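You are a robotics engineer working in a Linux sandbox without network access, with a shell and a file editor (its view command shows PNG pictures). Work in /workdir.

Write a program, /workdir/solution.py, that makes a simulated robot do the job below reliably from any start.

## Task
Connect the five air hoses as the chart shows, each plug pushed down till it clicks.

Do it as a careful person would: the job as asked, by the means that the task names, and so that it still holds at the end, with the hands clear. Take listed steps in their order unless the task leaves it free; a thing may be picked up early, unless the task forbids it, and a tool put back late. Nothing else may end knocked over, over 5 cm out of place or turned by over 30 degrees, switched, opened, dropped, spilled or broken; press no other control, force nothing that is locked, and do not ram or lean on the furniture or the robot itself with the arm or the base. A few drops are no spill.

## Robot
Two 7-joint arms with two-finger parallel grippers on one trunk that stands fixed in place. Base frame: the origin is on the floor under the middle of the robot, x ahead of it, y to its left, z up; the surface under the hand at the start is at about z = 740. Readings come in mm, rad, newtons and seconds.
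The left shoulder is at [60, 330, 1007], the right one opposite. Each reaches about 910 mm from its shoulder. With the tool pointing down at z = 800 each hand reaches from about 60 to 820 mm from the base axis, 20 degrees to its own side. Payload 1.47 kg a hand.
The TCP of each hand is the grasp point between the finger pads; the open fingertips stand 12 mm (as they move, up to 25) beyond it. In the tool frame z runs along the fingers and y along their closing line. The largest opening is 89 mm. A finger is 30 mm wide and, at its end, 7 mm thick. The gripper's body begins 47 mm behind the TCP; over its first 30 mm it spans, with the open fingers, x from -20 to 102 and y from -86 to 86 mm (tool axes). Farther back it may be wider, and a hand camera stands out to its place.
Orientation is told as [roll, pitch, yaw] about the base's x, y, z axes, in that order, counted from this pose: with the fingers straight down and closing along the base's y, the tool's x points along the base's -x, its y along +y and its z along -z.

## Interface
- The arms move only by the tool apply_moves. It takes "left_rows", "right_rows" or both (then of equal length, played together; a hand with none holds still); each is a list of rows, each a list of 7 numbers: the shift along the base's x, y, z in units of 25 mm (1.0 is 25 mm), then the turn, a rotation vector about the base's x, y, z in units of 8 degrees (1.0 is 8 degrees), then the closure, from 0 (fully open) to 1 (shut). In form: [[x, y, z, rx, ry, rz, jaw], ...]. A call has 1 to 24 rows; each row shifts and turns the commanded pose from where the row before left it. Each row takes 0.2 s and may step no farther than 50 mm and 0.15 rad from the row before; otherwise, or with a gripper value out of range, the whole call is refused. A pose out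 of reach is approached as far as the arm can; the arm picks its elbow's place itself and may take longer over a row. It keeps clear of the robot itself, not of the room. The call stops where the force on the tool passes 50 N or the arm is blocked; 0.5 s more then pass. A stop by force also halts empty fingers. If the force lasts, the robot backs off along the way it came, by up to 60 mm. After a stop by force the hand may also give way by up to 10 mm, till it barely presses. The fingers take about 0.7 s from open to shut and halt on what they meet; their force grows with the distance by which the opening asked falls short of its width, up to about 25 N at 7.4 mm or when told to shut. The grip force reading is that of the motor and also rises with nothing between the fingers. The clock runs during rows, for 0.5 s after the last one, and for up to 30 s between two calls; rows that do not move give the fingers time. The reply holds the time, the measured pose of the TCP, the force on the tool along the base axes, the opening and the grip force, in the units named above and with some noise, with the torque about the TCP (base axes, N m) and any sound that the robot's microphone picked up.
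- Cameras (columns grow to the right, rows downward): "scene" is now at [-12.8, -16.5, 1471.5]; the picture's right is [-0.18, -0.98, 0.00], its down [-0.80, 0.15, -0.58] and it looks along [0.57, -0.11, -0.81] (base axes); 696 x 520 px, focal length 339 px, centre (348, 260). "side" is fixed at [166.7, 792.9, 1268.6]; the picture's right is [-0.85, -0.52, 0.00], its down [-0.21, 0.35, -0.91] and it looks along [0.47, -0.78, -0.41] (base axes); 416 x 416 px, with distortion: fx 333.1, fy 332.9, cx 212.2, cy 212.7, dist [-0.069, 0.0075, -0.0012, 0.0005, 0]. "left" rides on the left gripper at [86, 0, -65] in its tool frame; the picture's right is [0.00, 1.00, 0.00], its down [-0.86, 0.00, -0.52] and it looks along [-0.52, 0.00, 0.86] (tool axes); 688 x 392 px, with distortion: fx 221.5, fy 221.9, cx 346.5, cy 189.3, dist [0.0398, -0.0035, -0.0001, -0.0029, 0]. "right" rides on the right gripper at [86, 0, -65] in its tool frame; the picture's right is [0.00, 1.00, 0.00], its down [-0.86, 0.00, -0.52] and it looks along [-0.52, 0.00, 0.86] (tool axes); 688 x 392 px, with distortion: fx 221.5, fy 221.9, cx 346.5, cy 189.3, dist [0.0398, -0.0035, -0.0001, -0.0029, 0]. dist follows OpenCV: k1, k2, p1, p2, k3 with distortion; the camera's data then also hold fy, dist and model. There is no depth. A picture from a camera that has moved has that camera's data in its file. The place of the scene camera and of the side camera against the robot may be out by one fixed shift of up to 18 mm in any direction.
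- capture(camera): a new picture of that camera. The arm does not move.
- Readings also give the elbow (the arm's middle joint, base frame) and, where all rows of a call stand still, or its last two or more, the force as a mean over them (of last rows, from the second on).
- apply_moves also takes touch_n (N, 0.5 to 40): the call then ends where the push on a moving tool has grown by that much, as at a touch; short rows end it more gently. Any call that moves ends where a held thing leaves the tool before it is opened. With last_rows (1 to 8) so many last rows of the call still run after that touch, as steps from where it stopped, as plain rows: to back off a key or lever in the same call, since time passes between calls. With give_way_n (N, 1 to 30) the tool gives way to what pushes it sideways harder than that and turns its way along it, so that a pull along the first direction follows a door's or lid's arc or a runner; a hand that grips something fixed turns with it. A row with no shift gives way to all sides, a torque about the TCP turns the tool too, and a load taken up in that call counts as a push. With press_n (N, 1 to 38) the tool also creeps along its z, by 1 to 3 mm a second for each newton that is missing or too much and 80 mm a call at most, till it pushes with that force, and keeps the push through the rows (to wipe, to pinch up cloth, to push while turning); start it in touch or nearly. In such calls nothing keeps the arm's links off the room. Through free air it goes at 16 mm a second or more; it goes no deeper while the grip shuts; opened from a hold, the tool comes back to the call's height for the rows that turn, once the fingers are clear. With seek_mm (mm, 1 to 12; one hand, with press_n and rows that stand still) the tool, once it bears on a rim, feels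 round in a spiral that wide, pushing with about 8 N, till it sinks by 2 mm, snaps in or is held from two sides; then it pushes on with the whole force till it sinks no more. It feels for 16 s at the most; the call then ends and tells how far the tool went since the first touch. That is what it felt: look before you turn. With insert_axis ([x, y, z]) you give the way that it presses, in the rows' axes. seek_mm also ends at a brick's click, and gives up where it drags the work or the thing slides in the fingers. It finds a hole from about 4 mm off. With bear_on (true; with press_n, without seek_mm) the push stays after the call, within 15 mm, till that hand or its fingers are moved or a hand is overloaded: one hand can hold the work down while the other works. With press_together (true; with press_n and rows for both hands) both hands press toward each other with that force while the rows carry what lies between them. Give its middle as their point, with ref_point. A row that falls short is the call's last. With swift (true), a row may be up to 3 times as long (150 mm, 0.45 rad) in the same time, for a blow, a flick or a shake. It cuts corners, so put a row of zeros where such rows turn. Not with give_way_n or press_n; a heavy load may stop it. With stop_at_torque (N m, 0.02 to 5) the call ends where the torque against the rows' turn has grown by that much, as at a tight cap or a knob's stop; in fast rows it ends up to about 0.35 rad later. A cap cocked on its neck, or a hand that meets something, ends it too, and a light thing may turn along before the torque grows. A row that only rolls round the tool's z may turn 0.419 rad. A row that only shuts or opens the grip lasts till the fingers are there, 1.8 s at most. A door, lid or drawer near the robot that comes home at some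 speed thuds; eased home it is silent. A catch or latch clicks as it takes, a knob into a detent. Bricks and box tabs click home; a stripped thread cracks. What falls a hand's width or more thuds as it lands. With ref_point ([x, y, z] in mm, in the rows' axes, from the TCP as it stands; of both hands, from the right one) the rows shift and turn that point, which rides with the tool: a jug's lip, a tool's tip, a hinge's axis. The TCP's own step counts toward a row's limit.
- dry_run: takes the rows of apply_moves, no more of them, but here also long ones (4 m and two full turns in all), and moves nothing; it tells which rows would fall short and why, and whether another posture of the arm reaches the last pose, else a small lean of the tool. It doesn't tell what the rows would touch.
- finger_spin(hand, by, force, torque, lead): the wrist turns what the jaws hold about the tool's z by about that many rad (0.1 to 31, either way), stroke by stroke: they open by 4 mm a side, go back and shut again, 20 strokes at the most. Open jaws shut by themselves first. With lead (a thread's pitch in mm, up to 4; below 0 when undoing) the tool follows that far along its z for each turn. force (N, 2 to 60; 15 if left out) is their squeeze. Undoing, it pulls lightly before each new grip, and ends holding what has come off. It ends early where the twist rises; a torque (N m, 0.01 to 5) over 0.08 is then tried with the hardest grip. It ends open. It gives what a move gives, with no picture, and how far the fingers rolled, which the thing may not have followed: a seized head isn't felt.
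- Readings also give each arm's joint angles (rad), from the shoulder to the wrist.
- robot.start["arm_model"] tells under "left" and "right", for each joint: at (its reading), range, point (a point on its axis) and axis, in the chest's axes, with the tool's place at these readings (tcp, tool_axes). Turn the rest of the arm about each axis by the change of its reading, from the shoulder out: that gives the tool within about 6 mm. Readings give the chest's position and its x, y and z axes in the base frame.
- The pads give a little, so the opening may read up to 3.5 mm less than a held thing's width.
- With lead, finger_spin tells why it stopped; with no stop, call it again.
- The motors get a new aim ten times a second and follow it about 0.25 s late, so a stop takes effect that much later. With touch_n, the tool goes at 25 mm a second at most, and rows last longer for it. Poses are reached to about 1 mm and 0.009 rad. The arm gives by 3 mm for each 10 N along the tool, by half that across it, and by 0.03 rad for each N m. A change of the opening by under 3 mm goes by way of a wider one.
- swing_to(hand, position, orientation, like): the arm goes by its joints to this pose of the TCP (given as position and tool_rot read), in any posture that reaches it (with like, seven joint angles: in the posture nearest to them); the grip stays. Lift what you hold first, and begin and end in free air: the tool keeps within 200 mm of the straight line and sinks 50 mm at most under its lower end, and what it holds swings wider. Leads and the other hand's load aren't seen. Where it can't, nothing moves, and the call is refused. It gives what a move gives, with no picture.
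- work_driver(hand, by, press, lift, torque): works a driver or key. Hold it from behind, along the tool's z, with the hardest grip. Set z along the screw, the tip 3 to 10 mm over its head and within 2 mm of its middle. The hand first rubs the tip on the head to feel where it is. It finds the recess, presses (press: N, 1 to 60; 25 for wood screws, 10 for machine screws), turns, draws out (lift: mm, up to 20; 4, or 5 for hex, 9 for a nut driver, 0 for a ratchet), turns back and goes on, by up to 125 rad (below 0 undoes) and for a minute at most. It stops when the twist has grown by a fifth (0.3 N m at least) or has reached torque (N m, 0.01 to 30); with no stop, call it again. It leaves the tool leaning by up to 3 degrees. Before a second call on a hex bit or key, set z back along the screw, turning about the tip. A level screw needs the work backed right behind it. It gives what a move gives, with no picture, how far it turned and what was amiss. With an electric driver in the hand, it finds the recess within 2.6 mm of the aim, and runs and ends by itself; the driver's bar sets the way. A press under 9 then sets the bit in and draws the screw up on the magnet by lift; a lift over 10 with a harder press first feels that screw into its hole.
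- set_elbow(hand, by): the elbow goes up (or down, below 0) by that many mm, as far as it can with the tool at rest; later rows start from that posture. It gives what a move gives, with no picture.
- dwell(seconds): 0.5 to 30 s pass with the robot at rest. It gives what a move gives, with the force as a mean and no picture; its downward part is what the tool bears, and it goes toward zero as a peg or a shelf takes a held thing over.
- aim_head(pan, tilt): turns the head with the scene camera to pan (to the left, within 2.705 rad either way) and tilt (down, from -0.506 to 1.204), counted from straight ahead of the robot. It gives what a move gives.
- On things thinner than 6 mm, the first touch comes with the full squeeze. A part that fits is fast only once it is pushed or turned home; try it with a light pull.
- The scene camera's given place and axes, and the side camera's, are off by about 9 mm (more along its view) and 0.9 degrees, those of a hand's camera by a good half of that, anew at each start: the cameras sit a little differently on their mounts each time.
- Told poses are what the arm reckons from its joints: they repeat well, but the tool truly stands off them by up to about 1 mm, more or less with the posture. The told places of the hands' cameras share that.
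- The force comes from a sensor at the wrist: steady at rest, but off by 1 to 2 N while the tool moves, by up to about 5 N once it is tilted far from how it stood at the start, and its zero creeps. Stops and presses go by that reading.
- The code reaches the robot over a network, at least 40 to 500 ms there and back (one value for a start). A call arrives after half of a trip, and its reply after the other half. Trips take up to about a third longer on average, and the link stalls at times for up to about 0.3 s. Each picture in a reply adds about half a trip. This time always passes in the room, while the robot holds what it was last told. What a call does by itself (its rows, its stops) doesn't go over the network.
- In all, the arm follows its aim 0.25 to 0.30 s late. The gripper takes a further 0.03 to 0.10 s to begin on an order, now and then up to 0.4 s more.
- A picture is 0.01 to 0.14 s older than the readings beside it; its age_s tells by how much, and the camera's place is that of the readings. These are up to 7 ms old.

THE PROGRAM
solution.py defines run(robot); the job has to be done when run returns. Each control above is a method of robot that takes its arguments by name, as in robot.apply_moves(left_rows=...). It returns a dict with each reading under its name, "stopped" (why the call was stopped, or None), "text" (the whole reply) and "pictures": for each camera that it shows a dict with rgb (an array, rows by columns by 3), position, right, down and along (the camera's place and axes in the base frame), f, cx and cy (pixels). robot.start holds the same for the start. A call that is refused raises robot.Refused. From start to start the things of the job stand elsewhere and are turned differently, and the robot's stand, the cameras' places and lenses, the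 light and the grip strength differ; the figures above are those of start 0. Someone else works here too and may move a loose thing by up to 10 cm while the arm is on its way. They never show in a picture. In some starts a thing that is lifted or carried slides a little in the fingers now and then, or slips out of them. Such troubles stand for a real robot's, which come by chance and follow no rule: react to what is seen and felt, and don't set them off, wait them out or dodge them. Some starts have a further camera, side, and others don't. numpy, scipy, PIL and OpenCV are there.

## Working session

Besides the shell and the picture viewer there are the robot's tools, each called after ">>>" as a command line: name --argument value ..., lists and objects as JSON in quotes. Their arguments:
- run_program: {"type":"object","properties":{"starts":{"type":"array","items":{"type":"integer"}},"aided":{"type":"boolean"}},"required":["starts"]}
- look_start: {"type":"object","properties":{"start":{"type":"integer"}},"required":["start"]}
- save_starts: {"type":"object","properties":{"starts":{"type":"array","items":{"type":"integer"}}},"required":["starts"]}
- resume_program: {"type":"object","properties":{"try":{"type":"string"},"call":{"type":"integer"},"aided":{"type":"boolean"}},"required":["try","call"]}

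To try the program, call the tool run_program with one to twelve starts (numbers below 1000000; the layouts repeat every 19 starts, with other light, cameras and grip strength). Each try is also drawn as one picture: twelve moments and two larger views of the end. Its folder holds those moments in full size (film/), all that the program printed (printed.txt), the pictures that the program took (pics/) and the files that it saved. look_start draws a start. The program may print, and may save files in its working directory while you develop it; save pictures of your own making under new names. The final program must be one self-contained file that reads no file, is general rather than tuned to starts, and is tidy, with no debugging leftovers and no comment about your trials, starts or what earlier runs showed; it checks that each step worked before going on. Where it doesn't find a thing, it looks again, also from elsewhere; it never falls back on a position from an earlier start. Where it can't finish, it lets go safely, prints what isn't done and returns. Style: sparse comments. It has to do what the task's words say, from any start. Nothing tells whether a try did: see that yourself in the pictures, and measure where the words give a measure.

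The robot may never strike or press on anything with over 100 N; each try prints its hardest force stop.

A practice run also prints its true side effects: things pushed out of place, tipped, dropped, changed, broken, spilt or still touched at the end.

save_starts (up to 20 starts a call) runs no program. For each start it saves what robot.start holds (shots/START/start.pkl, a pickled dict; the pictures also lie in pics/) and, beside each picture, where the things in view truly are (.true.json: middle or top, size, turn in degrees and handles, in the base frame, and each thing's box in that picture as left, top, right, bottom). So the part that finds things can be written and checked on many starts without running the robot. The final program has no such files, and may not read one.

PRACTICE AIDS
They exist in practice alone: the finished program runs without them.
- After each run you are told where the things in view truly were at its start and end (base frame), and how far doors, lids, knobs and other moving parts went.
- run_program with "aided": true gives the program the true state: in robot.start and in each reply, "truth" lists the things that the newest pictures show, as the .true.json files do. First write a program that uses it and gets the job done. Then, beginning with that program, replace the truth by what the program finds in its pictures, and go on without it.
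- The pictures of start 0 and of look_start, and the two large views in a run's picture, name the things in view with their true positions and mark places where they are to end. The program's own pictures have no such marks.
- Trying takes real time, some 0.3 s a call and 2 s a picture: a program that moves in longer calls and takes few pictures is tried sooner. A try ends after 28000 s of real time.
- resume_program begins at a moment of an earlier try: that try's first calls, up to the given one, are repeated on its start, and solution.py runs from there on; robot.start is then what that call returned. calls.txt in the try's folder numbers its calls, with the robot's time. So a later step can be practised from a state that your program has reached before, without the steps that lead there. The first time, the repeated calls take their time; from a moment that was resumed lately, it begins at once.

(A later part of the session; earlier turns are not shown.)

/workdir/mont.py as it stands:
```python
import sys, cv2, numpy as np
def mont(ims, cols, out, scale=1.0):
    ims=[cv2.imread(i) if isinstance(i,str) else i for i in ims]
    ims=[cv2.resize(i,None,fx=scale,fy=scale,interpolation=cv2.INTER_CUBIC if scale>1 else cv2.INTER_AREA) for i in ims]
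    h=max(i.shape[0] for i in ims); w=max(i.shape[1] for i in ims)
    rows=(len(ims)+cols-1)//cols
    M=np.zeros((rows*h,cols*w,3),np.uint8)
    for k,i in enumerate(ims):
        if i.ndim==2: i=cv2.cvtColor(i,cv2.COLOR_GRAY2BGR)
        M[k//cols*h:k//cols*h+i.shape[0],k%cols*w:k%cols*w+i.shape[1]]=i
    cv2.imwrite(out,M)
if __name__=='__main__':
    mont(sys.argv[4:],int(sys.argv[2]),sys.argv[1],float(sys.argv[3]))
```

View /workdir/v/a.png

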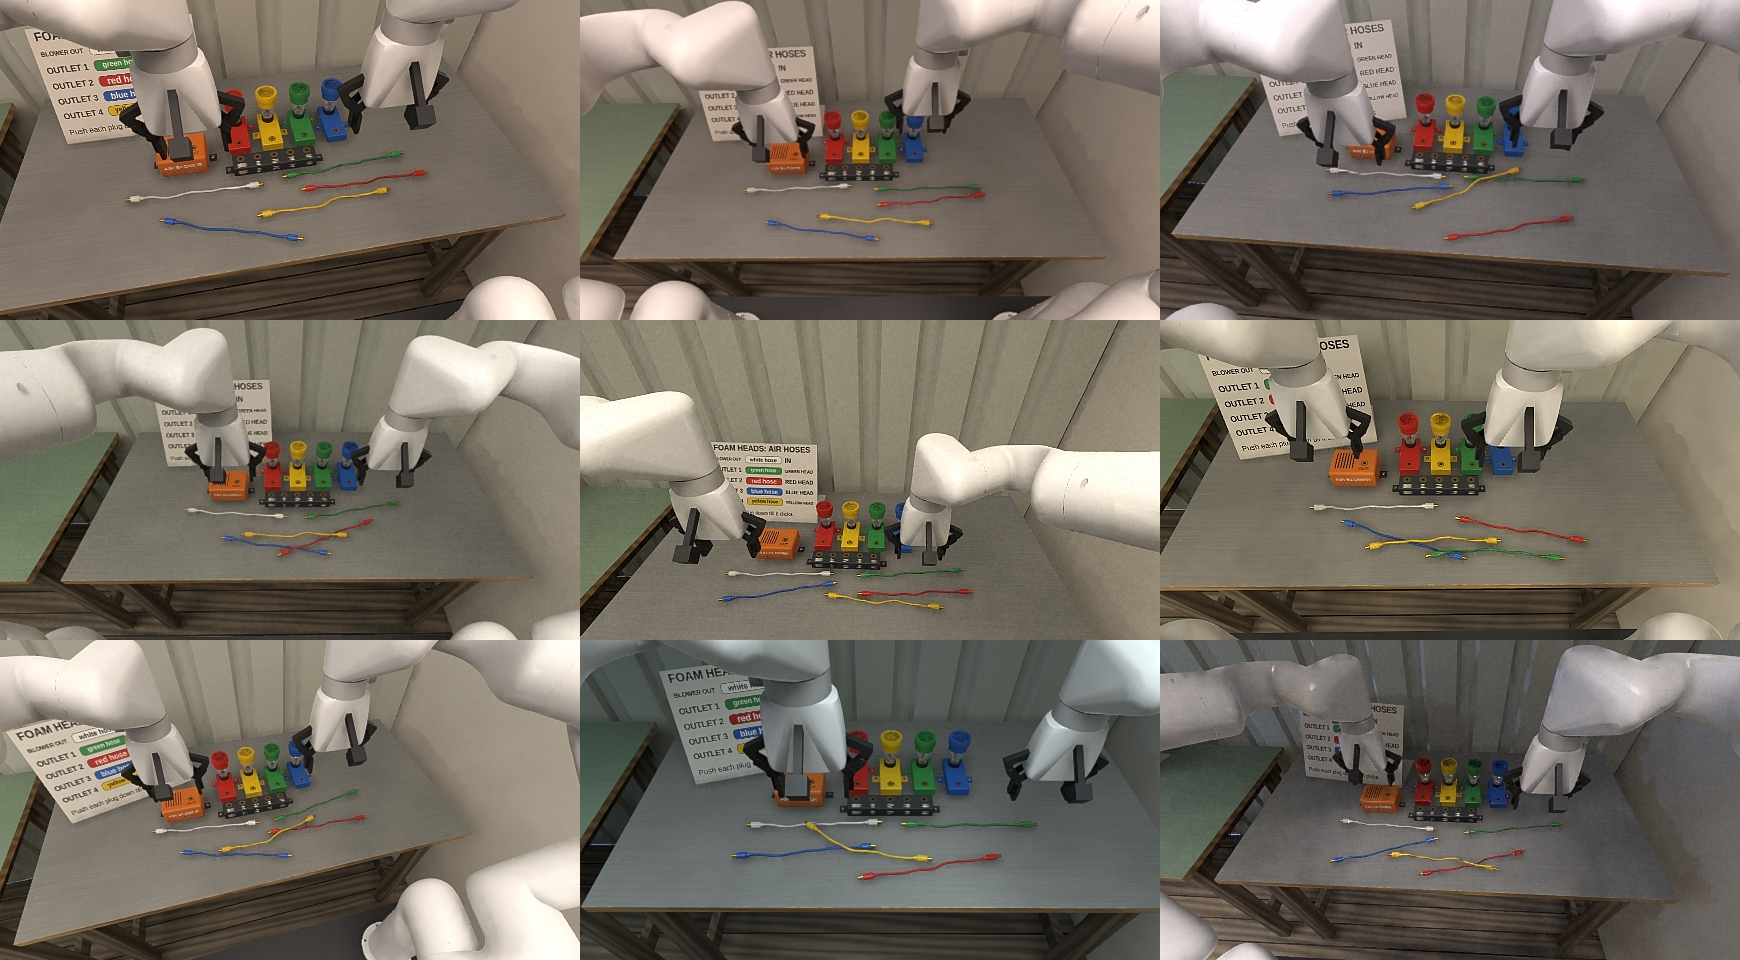

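View /workdir/v/b.png

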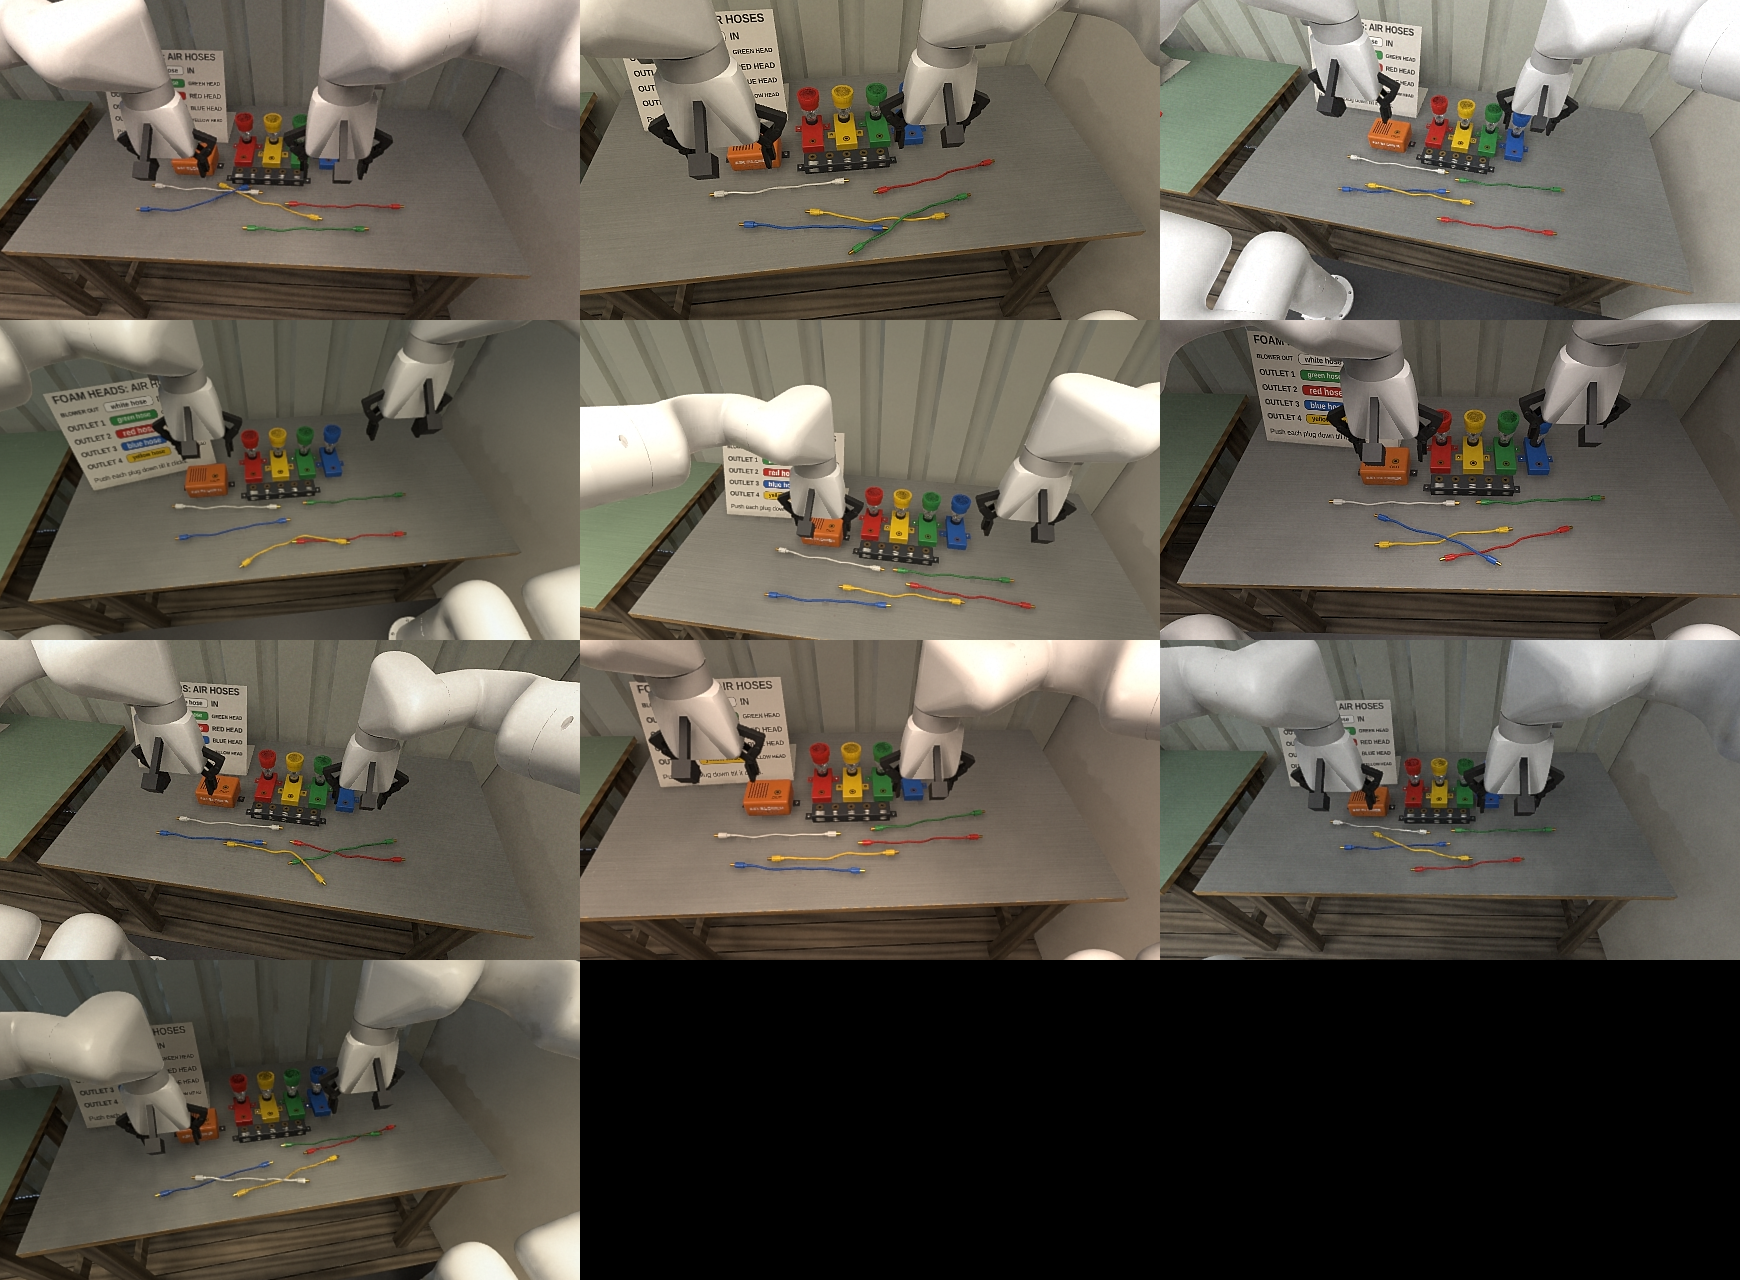

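View /workdir/v/c.png

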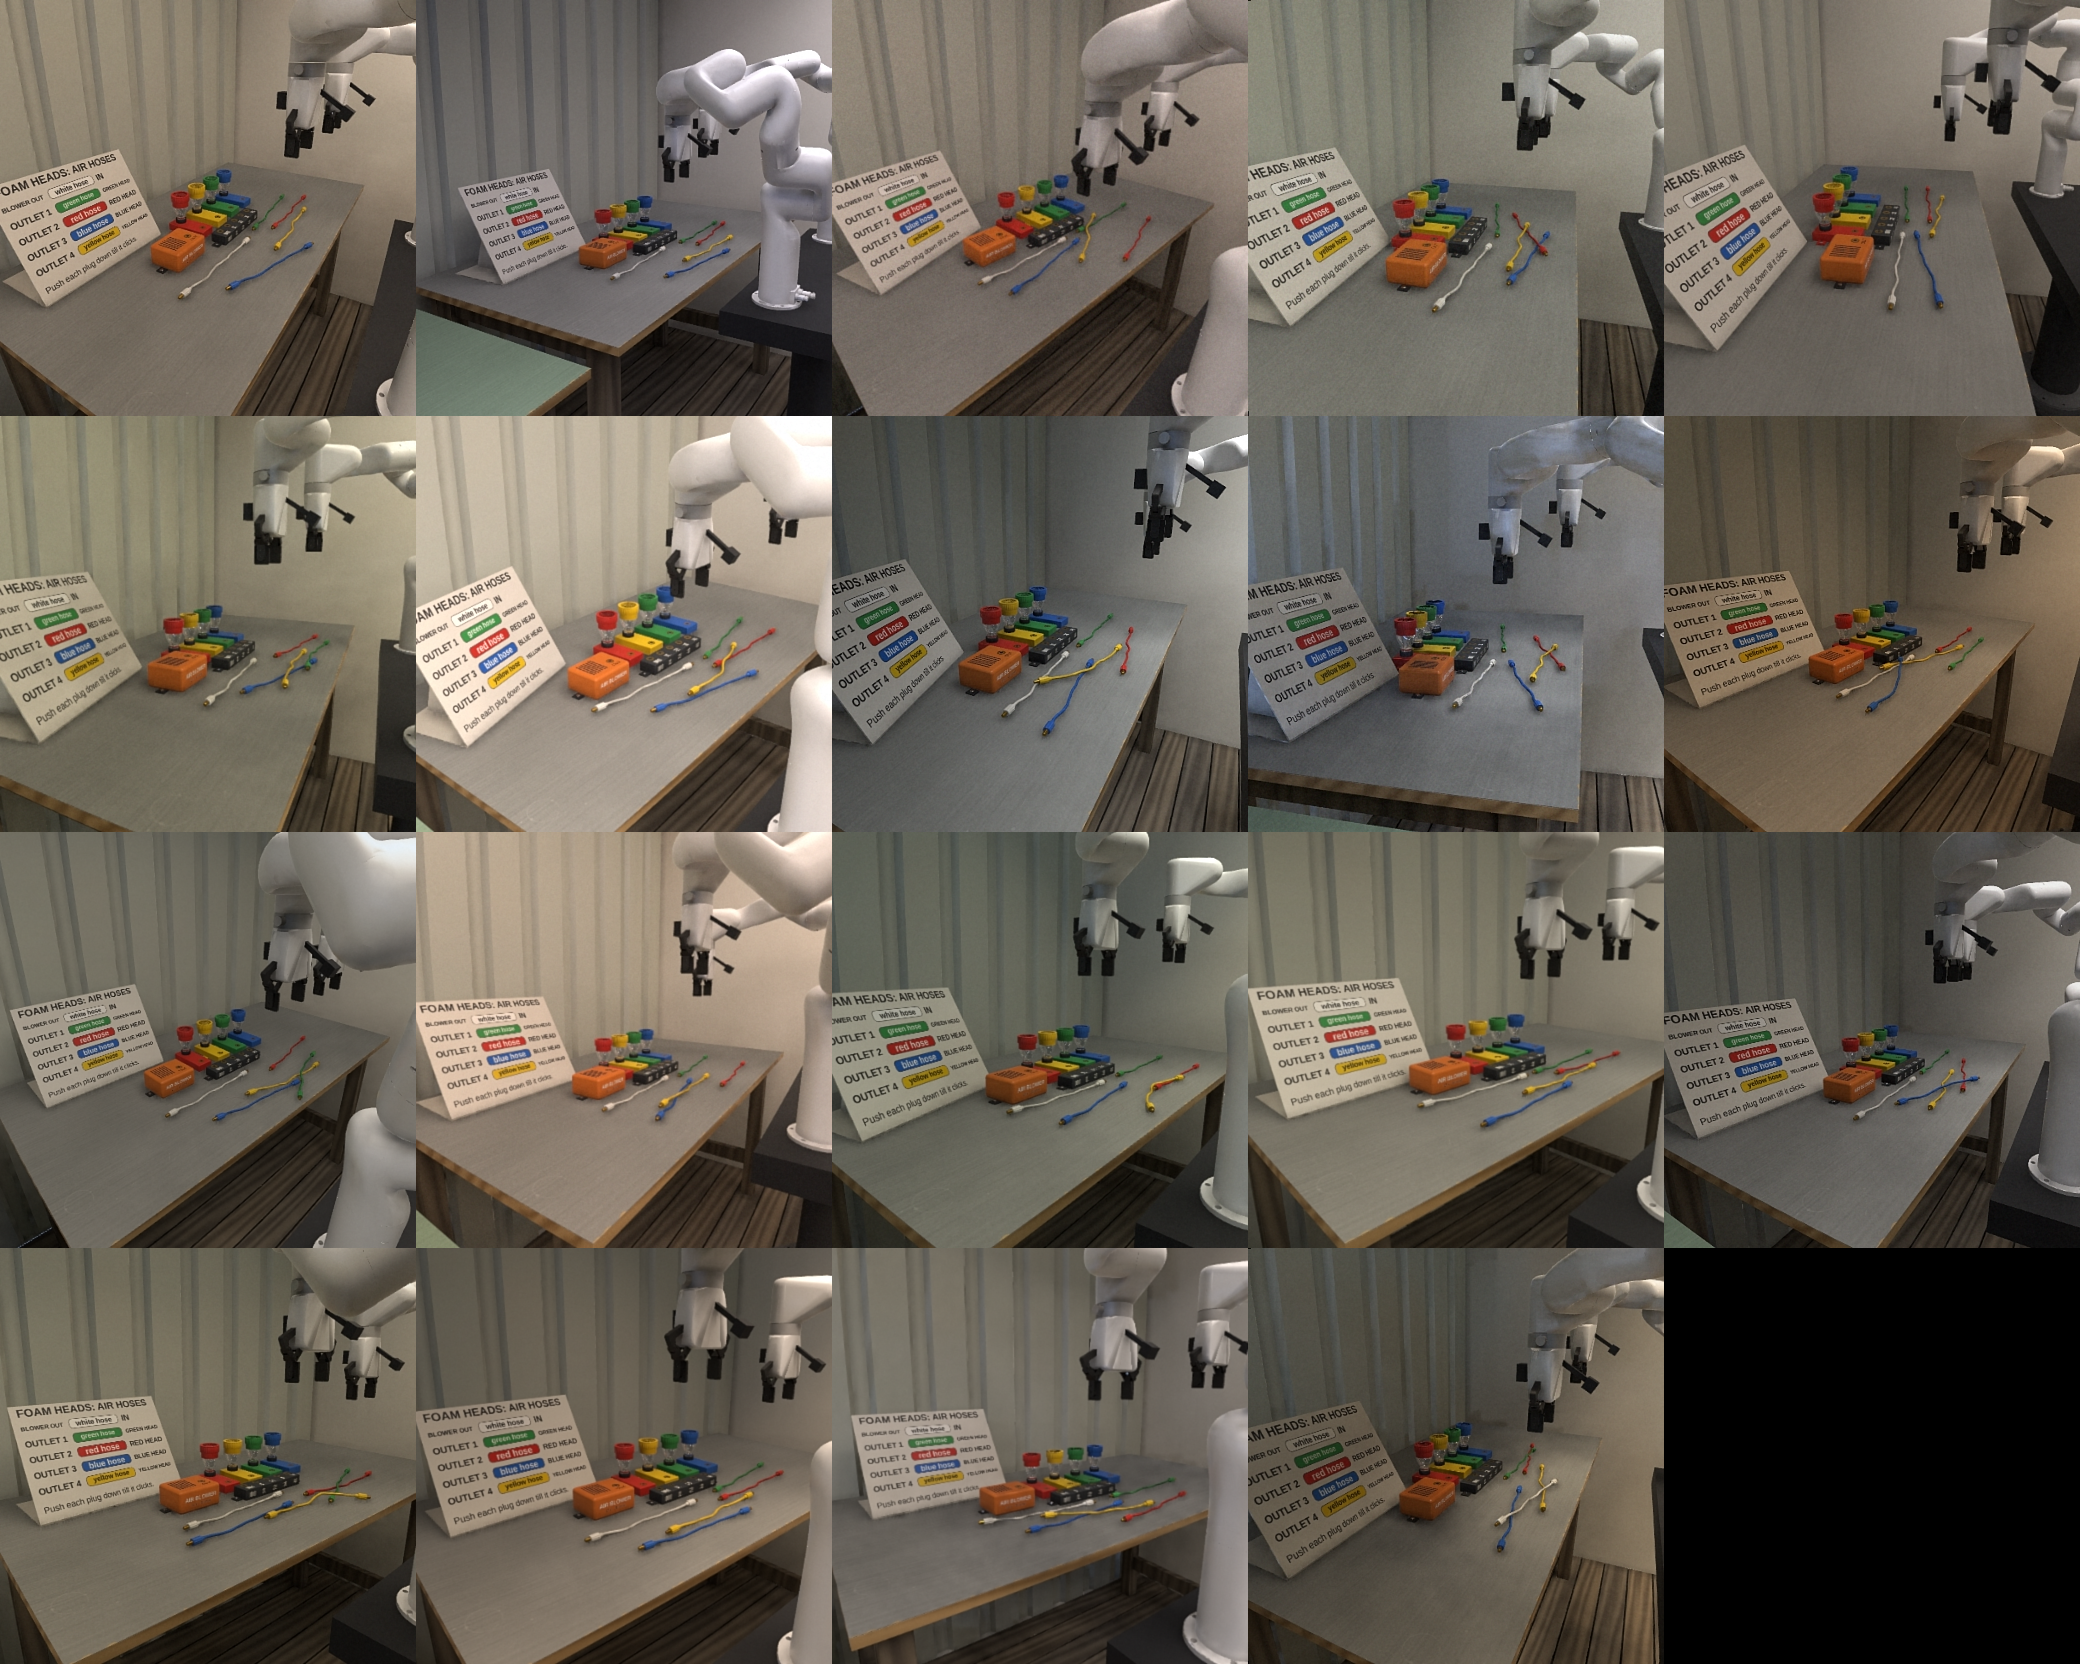

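```bash
cd /workdir; python3 -c "
import json,pickle,numpy as np
for i in range(19):
    T={}
    for c in ['scene','left','right','side']:
        for t in json.load(open(f'shots/{i}/pics/000_{c}.true.json'))['things']:
            if 'hose plug' in t['name']: T[(t['name'][0],tuple(int(x) for x in t['centre']))]=(t.get('yaw'),t.get('tilt'))
            elif 'air hose' not in t['name']: print(t)
    d=pickle.load(open(f'shots/{i}/start.pkl','rb'))
    print(i,d['left_position'],d['right_position'],d['left_tool_rot'],d['chest position'],[(c,p['f'],p['rgb'].shape[:2]) for c,p in d['pictures'].items()])
    print('   ',' '.join(f'{k[0]}{k[1]}{int(v[0])}/{v[1]}'.replace(' ','') for k,v in T.items()))
    p=d['pictures']['left'];print('   cam',np.round(p['position']-d['left_position'],1),p['along'],p['dist'])
"
python3 -c "
from mont import *
a=cv2.imread('shots/5/pics/000_scene.png')[130:320,190:480]
b=cv2.imread('shots/0/pics/000_right.png')[140:330,290:580]
mont([a,b],1,'v/a.png',4)"
```

```text
0 [387.7, 55.1, 1078.0] [387.0, -253.9, 1079.8] [-0.003, 0.0, 0.0] [-0.0, 0.2, 1007.2] [('scene', 339.1, (520, 696)), ('right', 221.5, (392, 688)), ('left', 221.5, (392, 688)), ('side', 333.1, (416, 416))]
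    w(561,274,748)178/90 w(551,-37,748)178/90 g(566,-135,748)-176/90 g(589,-445,748)-176/90 r(513,-175,748)180/90 r(510,-486,748)180/90 b(477,187,748)161/90 b(375,-107,748)161/90 y(454,-52,748)-176/90 y(472,-362,748)-176/90
   cam [-85.9   1.3  65. ] [ 0.5152 -0.0015 -0.8571] [ 0.0398 -0.0035 -0.0001 -0.0029  0.    ]
1 [413.9, 208.6, 1020.6] [450.5, -107.1, 1056.6] [0.001, -0.002, 0.002] [0.1, 0.1, 1006.9] [('scene', 268.6, (520, 696)), ('right', 221.5, (392, 688)), ('left', 221.5, (392, 688)), ('side', 523.1, (416, 416))]
    w(505,408,748)-177/90 w(519,97,748)-177/90 g(505,-22,748)-179/90 g(512,-333,748)-178/90 r(444,-29,748)-173/90 r(478,-338,748)-174/90 b(380,315,748)170/90 b(326,8,748)170/90 y(401,155,748)176/90 y(377,-156,748)176/90
   cam [-87.5  -1.1  65. ] [ 0.5178  0.0009 -0.8555] [ 0.0398 -0.0035 -0.0001 -0.0029  0.    ]
2 [409.7, 214.3, 1025.8] [443.5, -131.5, 1059.7] [0.0, 0.0, 0.0] [-0.1, 0.1, 1006.8] [('scene', 325.7, (520, 696)), ('right', 221.5, (392, 688)), ('left', 221.5, (392, 688)), ('side', 313.6, (416, 416))]
    w(616,392,748)-180/90 w(618,81,748)-179/90 g(622,-17,748)178/91 g(637,-327,748)6/90 r(412,26,748)-164/90 r(495,-274,748)-164/90 b(530,362,748)-171/90 b(581,55,748)-171/90 y(505,123,748)27/90 y(660,-146,748)-135/86
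   cam [-85.2   0.   65.3] [ 0.5174  0.0025 -0.8557] [ 0.0398 -0.0035 -0.0001 -0.0029  0.    ]
3 [447.0, 119.3, 1040.6] [441.6, -232.1, 1035.5] [0.002, 0.0, -0.001] [0.2, 0.2, 1007.0] [('scene', 266.4, (520, 696)), ('right', 221.5, (392, 688)), ('left', 221.5, (392, 688)), ('side', 354.1, (416, 416))]
    w(578,320,748)175/90 w(550,10,748)175/90 g(547,-93,748)-168/90 g(609,-398,748)-168/90 r(405,-1,749)-7/86 r(525,-288,748)-158/90 b(461,178,748)170/90 b(406,-128,748)0/90 y(476,114,748)179/90 y(472,-197,748)-20/87
   cam [-87.3   0.8  65.3] [ 0.5165  0.0012 -0.8563] [ 0.0398 -0.0035 -0.0001 -0.0029  0.    ]
4 [364.5, 285.1, 1079.3] [451.7, -101.8, 988.8] [0.0, 0.0, 0.0] [-0.0, -0.1, 1006.9] [('scene', 276.3, (520, 696)), ('right', 221.5, (392, 688)), ('left', 221.5, (392, 688)), ('side', 359.2, (416, 416))]
    w(555,469,748)-178/90 w(567,158,748)-178/90 g(565,38,748)-174/90 g(599,-271,748)-174/90 r(496,32,748)-176/90 r(516,-279,748)-176/90 b(461,447,748)-168/90 b(528,143,748)-168/90 y(485,131,748)176/90 y(459,-179,748)176/90
   cam [-87.5  -1.   65.2] [ 0.5163 -0.0013 -0.8564] [ 0.0398 -0.0035 -0.0001 -0.0029  0.    ]
5 [417.2, 199.7, 1044.1] [372.6, -120.6, 1071.3] [-0.002, 0.005, -0.002] [0.1, 0.1, 1006.8] [('scene', 309.5, (520, 696)), ('right', 221.5, (392, 688)), ('left', 221.5, (392, 688)), ('side', 359.1, (416, 416))]
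    w(497,335,748)-179/90 w(503,25,748)-179/90 g(349,12,749)2/84 g(340,-297,748)172/90 r(457,-66,748)168/90 r(392,-371,748)168/90 b(446,244,748)-17/90 b(344,-51,748)155/92 y(375,169,748)-155/87 y(390,-141,748)-4/90
   cam [-86.3   1.4  65.5] [ 0.5135 -0.0021 -0.8581] [ 0.0398 -0.0035 -0.0001 -0.0029  0.    ]
6 [454.0, 89.2, 1035.0] [392.6, -245.4, 1096.0] [-0.002, 0.0, -0.002] [-0.0, -0.0, 1007.0] [('scene', 264.3, (520, 696)), ('right', 221.5, (392, 688)), ('left', 221.5, (392, 688)), ('side', 523.1, (416, 416))]
    w(595,234,748)172/90 w(550,-74,748)172/90 g(545,-166,748)-170/90 g(601,-472,748)-169/90 r(495,-136,748)178/90 r(477,-447,748)-3/90 b(485,151,748)163/90 b(395,-147,748)163/90 y(466,31,748)-1/90 y(518,-272,748)-140/86
   cam [-85.5   1.   65.1] [ 5.176e-01 -4.000e-04 -8.556e-01] [ 0.0398 -0.0035 -0.0001 -0.0029  0.    ]
7 [382.3, 87.0, 1094.8] [465.5, -303.8, 1006.1] [0.0, 0.0, 0.0] [0.1, -0.1, 1007.0] [('scene', 359.0, (520, 696)), ('right', 221.5, (392, 688)), ('left', 221.5, (392, 688)), ('side', 354.9, (416, 416))]
    w(607,305,748)-178/90 w(617,-6,748)-179/90 g(610,-100,748)-180/90 g(610,-411,748)-180/90 r(448,11,748)-169/90 r(504,-295,748)-169/90 b(508,320,748)-175/90 b(537,11,748)7/90 y(603,159,749)162/90 y(500,-126,748)-4/90
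   cam [-86.8   1.7  65.3] [ 0.5178 -0.0013 -0.8556] [ 0.0398 -0.0035 -0.0001 -0.0029  0.    ]
8 [558.8, 237.1, 997.8] [431.4, -167.1, 1052.8] [0.0, -0.002, 0.0] [-0.1, -0.1, 1007.0] [('scene', 264.9, (520, 696)), ('right', 221.5, (392, 688)), ('left', 221.5, (392, 688)), ('side', 523.1, (416, 416))]
    w(627,408,748)176/90 w(604,98,748)176/90 g(596,-42,748)-171/90 g(646,-349,748)-170/90 r(423,96,748)13/90 r(516,-200,748)-163/90 b(458,386,748)-162/90 b(555,91,748)-162/90 y(487,205,748)2/90 y(452,-104,748)-171/86
   cam [-87.    0.7  65.1] [ 0.5192  0.0016 -0.8546] [ 0.0398 -0.0035 -0.0001 -0.0029  0.    ]
9 [402.5, 227.8, 1050.4] [387.7, -60.4, 1075.8] [0.0, -0.002, 0.0] [0.0, 0.0, 1007.0] [('scene', 296.9, (520, 696)), ('right', 221.5, (392, 688)), ('left', 221.5, (392, 688)), ('side', 331.5, (416, 416))]
    w(619,444,748)-2/90 w(607,133,748)168/92 g(473,132,748)-177/90 g(486,-179,748)-177/90 r(567,18,748)-179/90 r(572,-293,748)-179/90 b(525,457,748)-176/90 b(624,169,749)12/80 y(630,241,748)-42/86 y(519,-50,748)166/90
   cam [-85.4   1.7  62.4] [ 5.177e-01 -2.000e-04 -8.556e-01] [ 0.0398 -0.0035 -0.0001 -0.0029  0.    ]
10 [370.7, 126.0, 1088.7] [427.2, -178.2, 1051.0] [0.0, 0.0, 0.0] [-0.0, -0.1, 1007.0] [('scene', 356.1, (520, 696)), ('right', 221.5, (392, 688)), ('left', 221.5, (392, 688)), ('side', 319.2, (416, 416))]
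    w(596,284,748)-178/90 w(604,-27,748)-178/90 g(398,-48,748)-149/90 g(517,-332,748)11/90 r(561,-130,748)-168/90 r(625,-434,748)-168/90 b(493,202,748)171/90 b(448,-106,748)171/90 y(512,45,748)169/90 y(465,-261,748)-177/90
   cam [-87.2   0.9  65. ] [ 5.162e-01 -4.000e-04 -8.565e-01] [ 0.0398 -0.0035 -0.0001 -0.0029  0.    ]
11 [376.0, 268.2, 1086.6] [488.5, -78.4, 1020.2] [0.002, -0.002, -0.002] [-0.1, 0.2, 1007.1] [('scene', 263.4, (520, 696)), ('right', 221.5, (392, 688)), ('left', 221.5, (392, 688)), ('side', 328.4, (416, 416))]
    w(516,446,748)-179/90 w(520,135,748)-179/90 g(499,64,748)-175/90 g(527,-246,748)-174/90 r(344,91,748)-176/90 r(364,-220,748)-176/90 b(386,421,748)-168/90 b(443,116,748)-169/90 y(416,344,748)-160/86 y(418,33,748)1/90
   cam [-85.2  -0.1  64.8] [ 5.191e-01  3.000e-04 -8.548e-01] [ 0.0398 -0.0035 -0.0001 -0.0029  0.    ]
12 [447.1, 120.1, 1053.8] [421.1, -275.7, 1096.1] [0.0, 0.0, 0.0] [0.1, -0.0, 1007.0] [('scene', 264.4, (520, 696)), ('right', 221.5, (392, 688)), ('left', 221.5, (392, 688)), ('side', 372.9, (416, 416))]
    w(541,288,748)174/90 w(508,-21,748)174/90 g(513,-140,748)-179/90 g(516,-451,748)-179/90 r(371,-87,748)0/90 r(365,-398,748)178/90 b(421,263,748)-178/90 b(451,-47,748)-175/90 y(317,76,748)34/90 y(356,-217,748)-178/86
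   cam [-88.   -0.7  65.2] [ 0.5185 -0.0019 -0.8551] [ 0.0398 -0.0035 -0.0001 -0.0029  0.    ]
13 [434.0, 160.8, 1034.5] [444.7, -217.7, 1067.2] [0.0, 0.0, 0.0] [-0.1, -0.2, 1007.0] [('scene', 300.8, (520, 696)), ('right', 221.5, (392, 688)), ('left', 221.5, (392, 688)), ('side', 388.5, (416, 416))]
    w(586,361,748)175/90 w(557,51,748)175/90 g(559,-19,748)-178/90 g(567,-330,748)-178/90 r(511,-59,748)176/90 r(488,-369,748)176/90 b(424,333,748)-178/90 b(435,22,748)-178/90 y(477,132,748)-180/90 y(475,-180,748)180/90
   cam [-85.9   0.1  64.2] [ 0.5172  0.0012 -0.8558] [ 0.0398 -0.0035 -0.0001 -0.0029  0.    ]
14 [377.3, 105.8, 1074.6] [424.4, -184.4, 1069.1] [0.0, 0.0, 0.0] [0.0, -0.1, 1007.0] [('scene', 324.2, (520, 696)), ('right', 221.5, (392, 688)), ('left', 221.5, (392, 688)), ('side', 336.4, (416, 416))]
    w(510,318,748)-179/90 w(513,7,748)-179/90 g(518,-83,748)-176/90 g(539,-393,748)-176/90 r(347,11,748)19/90 r(436,-287,748)-164/90 b(462,189,748)-19/90 b(341,-97,748)172/86 y(380,174,748)3/90 y(430,-131,748)-170/90
   cam [-85.7   0.8  65.2] [ 5.166e-01  4.000e-04 -8.563e-01] [ 0.0398 -0.0035 -0.0001 -0.0029  0.    ]
15 [381.1, 262.3, 1078.5] [454.8, -86.2, 1019.5] [0.0, -0.004, 0.0] [-0.1, -0.1, 1007.0] [('scene', 285.9, (520, 696)), ('right', 221.5, (392, 688)), ('left', 221.5, (392, 688)), ('side', 377.5, (416, 416))]
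    w(549,433,748)-177/90 w(562,122,748)-177/90 g(441,43,748)24/90 g(565,-242,748)-160/90 r(512,48,748)-4/90 r(499,-262,748)-171/90 b(482,473,748)-178/90 b(495,162,748)-178/90 y(474,251,748)1/90 y(394,-36,749)154/81
   cam [-86.4   1.3  64.7] [ 5.211e-01 -1.000e-04 -8.535e-01] [ 0.0398 -0.0035 -0.0001 -0.0029  0.    ]
16 [412.6, 209.1, 1095.1] [440.0, -144.6, 1022.9] [0.002, 0.002, 0.0] [0.1, -0.1, 1006.8] [('scene', 315.9, (520, 696)), ('right', 221.5, (392, 688)), ('left', 221.5, (392, 688)), ('side', 392.7, (416, 416))]
    w(551,364,748)179/90 w(546,53,748)179/90 g(562,-76,748)-171/90 g(612,-383,748)-170/90 r(512,-39,748)-178/90 r(521,-350,748)-178/90 b(450,299,748)175/90 b(422,-11,748)175/90 y(467,205,748)-178/90 y(476,-106,748)-178/90
   cam [-86.    0.8  65.2] [ 0.516  -0.001  -0.8566] [ 0.0398 -0.0035 -0.0001 -0.0029  0.    ]
17 [409.8, 215.8, 1062.9] [376.9, -106.5, 1089.0] [0.0, 0.0, 0.0] [0.2, -0.1, 1007.0] [('scene', 275.6, (520, 696)), ('right', 221.5, (392, 688)), ('left', 221.5, (392, 688)), ('side', 351.0, (416, 416))]
    w(642,400,748)172/90 w(599,92,748)172/90 g(609,-23,748)-178/90 g(617,-333,748)-178/90 r(450,100,748)-171/90 r(490,-208,748)-172/90 b(531,335,748)-178/90 b(549,24,748)-179/90 y(588,249,748)-53/87 y(494,-46,748)173/90
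   cam [-85.7   1.1  65.2] [ 5.169e-01  5.000e-04 -8.561e-01] [ 0.0398 -0.0035 -0.0001 -0.0029  0.    ]
18 [441.7, 138.3, 1003.7] [428.1, -252.6, 1059.6] [0.0, 0.0, 0.0] [0.0, -0.0, 1007.0] [('scene', 280.9, (520, 696)), ('right', 221.5, (392, 688)), ('left', 221.5, (392, 688)), ('side', 355.5, (416, 416))]
    w(521,145,749)-107/86 w(456,-159,749)-100/86 g(604,-141,748)180/90 g(599,-452,749)-100/86 r(563,-208,748)-169/90 r(621,-513,748)-169/90 b(483,245,748)-169/90 b(537,-61,748)-170/90 y(446,26,748)15/90 y(523,-275,748)-166/90
   cam [-85.9   1.4  65.3] [ 5.176e-01  7.000e-04 -8.556e-01] [ 0.0398 -0.0035 -0.0001 -0.0029  0.    ]
```

View /workdir/v/a.png

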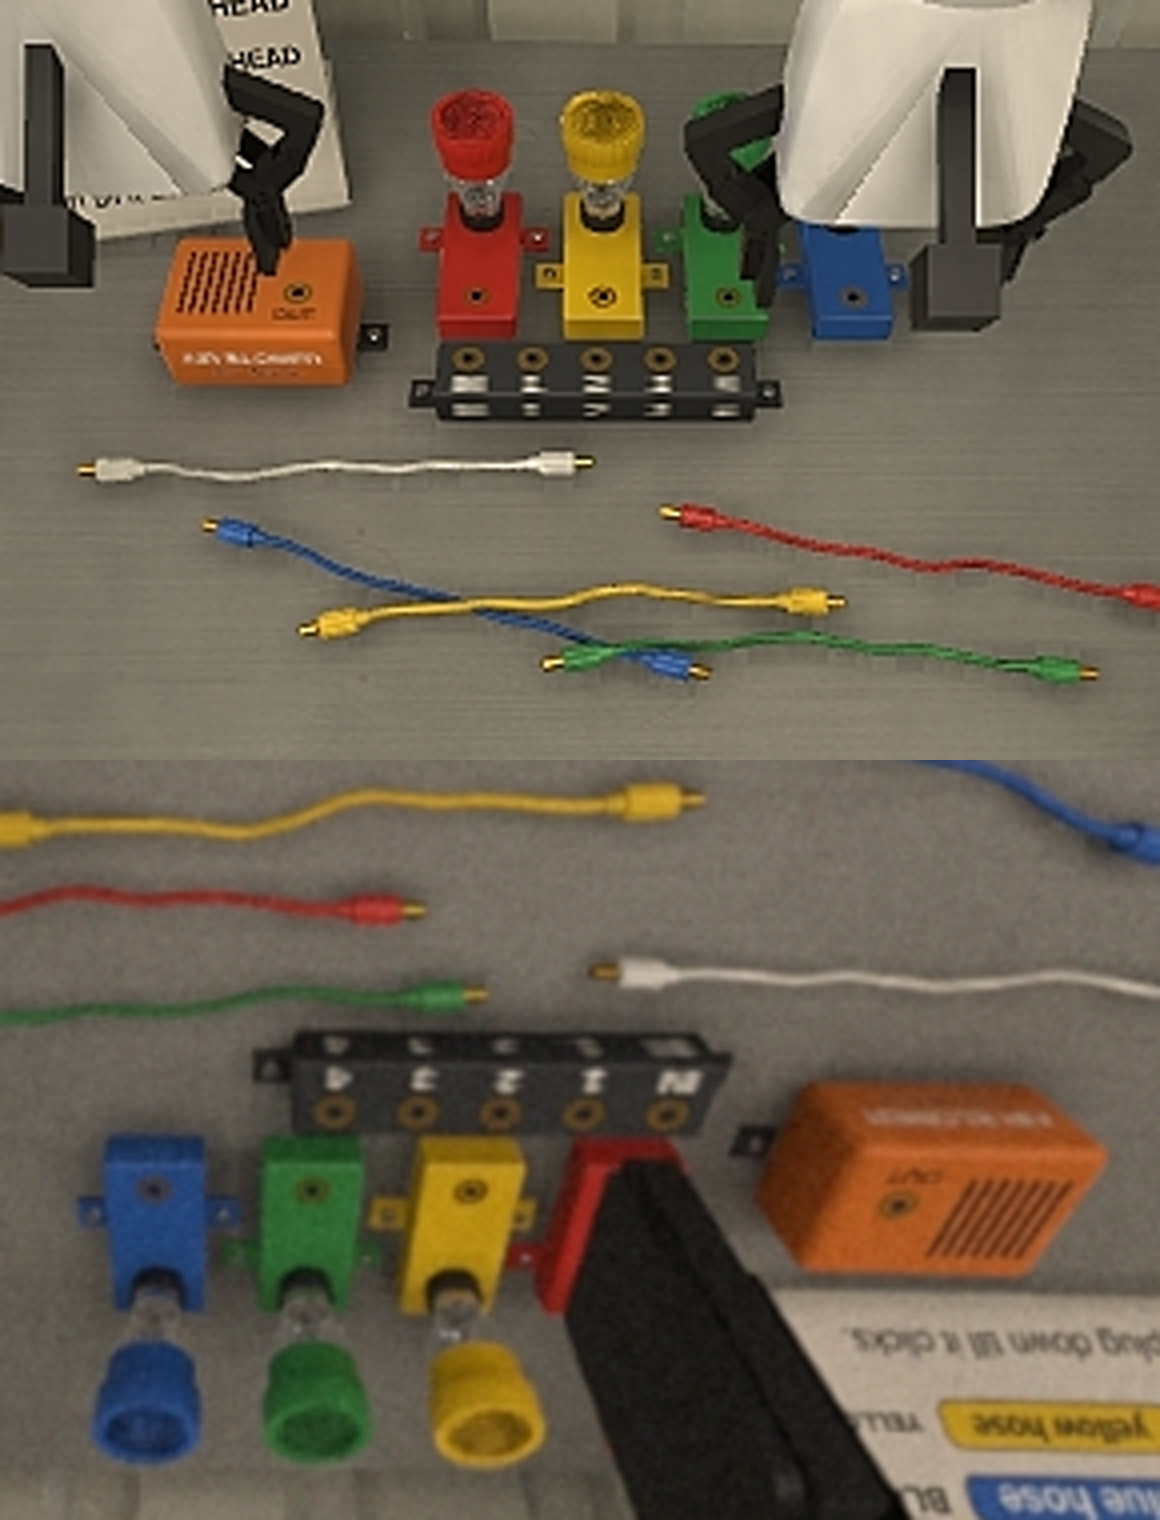

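```bash
cd /workdir; cat > base.py <<'E'
import numpy as np, cv2, pickle, time
from scipy.spatial.transform import Rotation as Rot
R0 = np.diag([-1.0, 1.0, -1.0])
def unit(v):
    v=np.asarray(v,float); return v/np.linalg.norm(v)
def rot(axis,deg): return Rot.from_rotvec(unit(axis)*np.radians(deg)).as_matrix()
X,Y,Z=np.eye(3)
class Bot:
    def __init__(s,robot):
        s.r=robot; s.last=robot.start; s.jaw={h:1-robot.start[h+'_grip_width']/89 if robot.start[h+'_grip_force']<3 else 1.0 for h in('left','right')}; s.n=0
        s.jaw={h:float(np.clip(v,0,1)) for h,v in s.jaw.items()}
    def pose(s,h):
        return np.array(s.last[h+'_position'],float), Rot.from_euler('xyz',s.last[h+'_tool_rot']).as_matrix()@R0
    def rows(s,h,p,R,step=30,turn=0.13,jaw=None):
        p0,Ra=s.pose(h)
        if R is None: R=Ra
        d=np.asarray(p)-p0; w=Rot.from_matrix(R@Ra.T).as_rotvec()
        n=int(max(1,np.ceil(np.linalg.norm(d)/step),np.ceil(np.linalg.norm(w)/turn)))
        if jaw is not None: s.jaw[h]=jaw
        return [[*map(float,d/n/25),*map(float,np.degrees(w)/n/8),s.jaw[h]]]*n
    def move(s,h,p,R=None,step=30,turn=0.13,jaw=None,**kw):
        rows=s.rows(h,p,R,step,turn,jaw)
        for i in range(0,len(rows),24):
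            s.last=s.r.apply_moves(**{h+'_rows':rows[i:i+24]},**kw)
            if s.last['stopped']: print('STOP',s.last['stopped']); break
        print(h,'t',s.last['clock'],'to',np.round(p,1),'at',s.last[h+'_position'],s.last[h+'_tool_rot'],'F',s.last[h+'_wrist_force'],'w',s.last[h+'_grip_width'],list(s.last['pictures']))
        return s.last
    def grip(s,h,j,n=1):
        s.jaw[h]=j
        s.last=s.r.apply_moves(**{h+'_rows':[[0,0,0,0,0,0,j]]*n})
        print(h,'grip',j,s.last[h+'_grip_width'],s.last[h+'_grip_force'],s.last[h+'_wrist_force'],s.last[h+'_position'],s.last['stopped'])
    def shot(s,c,name=None):
        r=s.r.capture(camera=c)
        if name: pickle.dump(r,open(name+'.pkl','wb'))
        return r
E
cat base.py > solution.py; cat >> solution.py <<'E'
def run(robot):
    b=Bot(robot)
    t=time.time()
    r=b.move('left',[400,300,1000],R0); print(r['text'],r.keys(),time.time()-t)
    for k,(x,y,z,yaw) in enumerate([(600,-140,880,0),(600,-40,880,0),(600,-240,880,0),(660,-140,900,0),(620,60,900,0)]):
        b.move('right',[x+50,y,z],rot(Y,20)@R0)
        r=b.shot('right',f'fix{k}')
    print(r['text'],r.keys(),time.time()-t)
    b.move('right',[480,-60,800],rot(Y,20)@R0); b.shot('right','plug')
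    # fingertip heights
    for j in (0,0.4,0.6,0.8,1.0):
        b.move('right',[390,-300,780],R0,jaw=j); b.grip('right',j)
        b.move('right',[390,-300,745],R0,step=2,touch_n=3)
    b.move('right',[450,-150,900],rot(Z,90)@rot(Y,-59)@R0)
    for k,j in enumerate((0,0.82)):
        b.move('left',[450,0,850],R0,jaw=j); b.grip('left',j); b.shot('right',f'gside{k}')
    for k,j in enumerate((0.82,0.6)):
        b.move('left',[450,0,850],rot(Z,-90)@R0,jaw=j); b.grip('left',j); b.shot('right',f'gback{k}'); b.shot('left',f'own{k}')
    print(time.time()-t)
E
```

```text
(no output)
```

>>> run_program --starts '[0]' --aided true

```text
start 0: the program ran to its end; ended at 72 s after 43 calls; force stops 0; side effects: none; picture: runs/002_start0/film.png
truly, at the start (base frame, mm): white air hose middle [556.0, 119.0, 744.0]; white hose plug middle [561.0, 274.0, 748.0], turned 178.0 degrees; white hose plug middle [551.0, -37.0, 748.0], turned 178.0 degrees; green air hose middle [578.0, -290.0, 744.0]; green hose plug middle [566.0, -135.0, 748.0], turned -176.0 degrees; green hose plug middle [589.0, -445.0, 748.0], turned -176.0 degrees; red air hose middle [512.0, -330.0, 744.0]; red hose plug middle [513.0, -175.0, 748.0], turned 180.0 degrees; red hose plug middle [510.0, -486.0, 748.0], turned 180.0 degrees; blue air hose middle [426.0, 40.0, 744.0]; blue hose plug middle [477.0, 187.0, 748.0], turned 161.0 degrees; blue hose plug middle [375.0, -107.0, 748.0], turned 161.0 degrees; yellow air hose middle [463.0, -207.0, 744.0]; yellow hose plug middle [454.0, -52.0, 748.0], turned -176.0 degrees; yellow hose plug middle [472.0, -362.0, 748.0], turned -176.0 degrees
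truly, at the end (base frame, mm): white air hose middle [556.0, 119.0, 744.0]; white hose plug middle [561.0, 274.0, 748.0], turned 178.0 degrees; white hose plug middle [551.0, -37.0, 748.0], turned 178.0 degrees; green air hose middle [578.0, -290.0, 744.0]; green hose plug middle [566.0, -135.0, 748.0], turned -176.0 degrees; green hose plug middle [589.0, -445.0, 748.0], turned -176.0 degrees; red air hose middle [512.0, -330.0, 744.0]; red hose plug middle [513.0, -175.0, 748.0], turned 180.0 degrees; blue air hose middle [426.0, 40.0, 744.0]; blue hose plug middle [477.0, 187.0, 748.0], turned 161.0 degrees; blue hose plug middle [375.0, -107.0, 748.0], turned 161.0 degrees; yellow air hose middle [463.0, -207.0, 744.0]; yellow hose plug middle [454.0, -52.0, 748.0], turned -176.0 degrees; yellow hose plug middle [472.0, -362.0, 748.0], turned -176.0 degrees
[-0.1, -0.1, 0.1] [389.4, -299.9, 779.8] None
STOP stopped in row 11 (right hand): the force on the tool changed by as much as was asked; the commanded pose now lies on the row's line, as far along as the tool got
right t 32.1 to [ 390 -300  745] at [389.8, -299.6, 762.4] [-0.002, 0.002, -0.003] F [0.4, -0.1, 1.1] w 52.8 []
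right t 33.8 to [ 390 -300  780] at [389.9, -300.6, 779.5] [-0.002, 0.003, 0.006] F [0.0, -0.2, 0.2] w 36.0 []
right grip 0.6 36.0 0.0 [0.1, -0.3, 0.2] [389.9, -300.5, 779.5] None
STOP stopped in row 11 (right hand): the force on the tool changed by as much as was asked; the commanded pose now lies on the row's line, as far along as the tool got
right t 37.9 to [ 390 -300  745] at [390.3, -299.9, 764.7] [0.007, 0.002, -0.004] F [0.2, 0.3, 0.6] w 36.0 []
right t 39.6 to [ 390 -300  780] at [389.5, -300.4, 779.9] [-0.003, -0.005, 0.005] F [0.0, -0.2, 0.2] w 18.2 []
right grip 0.8 18.2 0.0 [-0.1, -0.2, 0.3] [389.5, -300.4, 779.9] None
STOP stopped in row 10 (right hand): the force on the tool changed by as much as was asked; the commanded pose now lies on the row's line, as far along as the tool got
right t 43.7 to [ 390 -300  745] at [389.7, -300.2, 765.2] [-0.002, -0.002, 0.003] F [-0.1, 0.0, 0.9] w 18.2 []
right t 44.8 to [ 390 -300  780] at [389.9, -300.5, 780.4] [-0.002, -0.002, -0.002] F [0.0, 0.1, 0.3] w 0.0 []
right grip 1.0 0.0 20.6 [0.2, 0.3, 0.2] [389.7, -300.4, 779.6] None
STOP stopped in row 11 (right hand): the force on the tool changed by as much as was asked; the commanded pose now lies on the row's line, as far along as the tool got
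right t 48.9 to [ 390 -300  745] at [390.1, -300.3, 764.2] [0.0, 0.004, 0.003] F [0.2, 0.2, 0.9] w 0.0 []
right t 51.7 to [ 450 -150  900] at [423.9, -213.3, 842.9] [0.262, -0.578, 0.754] F [0.4, 0.0, 0.1] w 0.0 []
left t 55.0 to [450   0 850] at [450.7, -0.1, 849.0] [0.003, 0.0, 0.002] F [0.1, 0.1, 0.3] w 88.8 []
left grip 0 88.8 0.1 [0.0, 0.1, 0.1] [450.3, 0.3, 849.2] None
left t 58.4 to [450   0 850] at [450.4, -0.6, 850.6] [0.002, 0.0, 0.002] F [0.2, 0.1, -0.1] w 15.5 []
left grip 0.82 15.5 0.0 [0.1, 0.1, 0.0] [450.3, -0.6, 850.5] None
left t 64.5 to [450   0 850] at [449.6, -0.9, 849.8] [-0.007, -0.002, -1.426] F [0.4, 0.0, 0.0] w 15.5 []
left grip 0.82 15.5 0.1 [0.1, 0.0, 0.1] [451.0, -0.2, 849.7] None
left t 69.2 to [450   0 850] at [450.2, -0.1, 850.6] [-0.007, -0.002, -1.426] F [0.1, 0.0, 0.0] w 35.6 []
left grip 0.6 35.6 0.0 [0.2, 0.1, 0.0] [450.2, -0.0, 850.6] None
106.3712899684906
```

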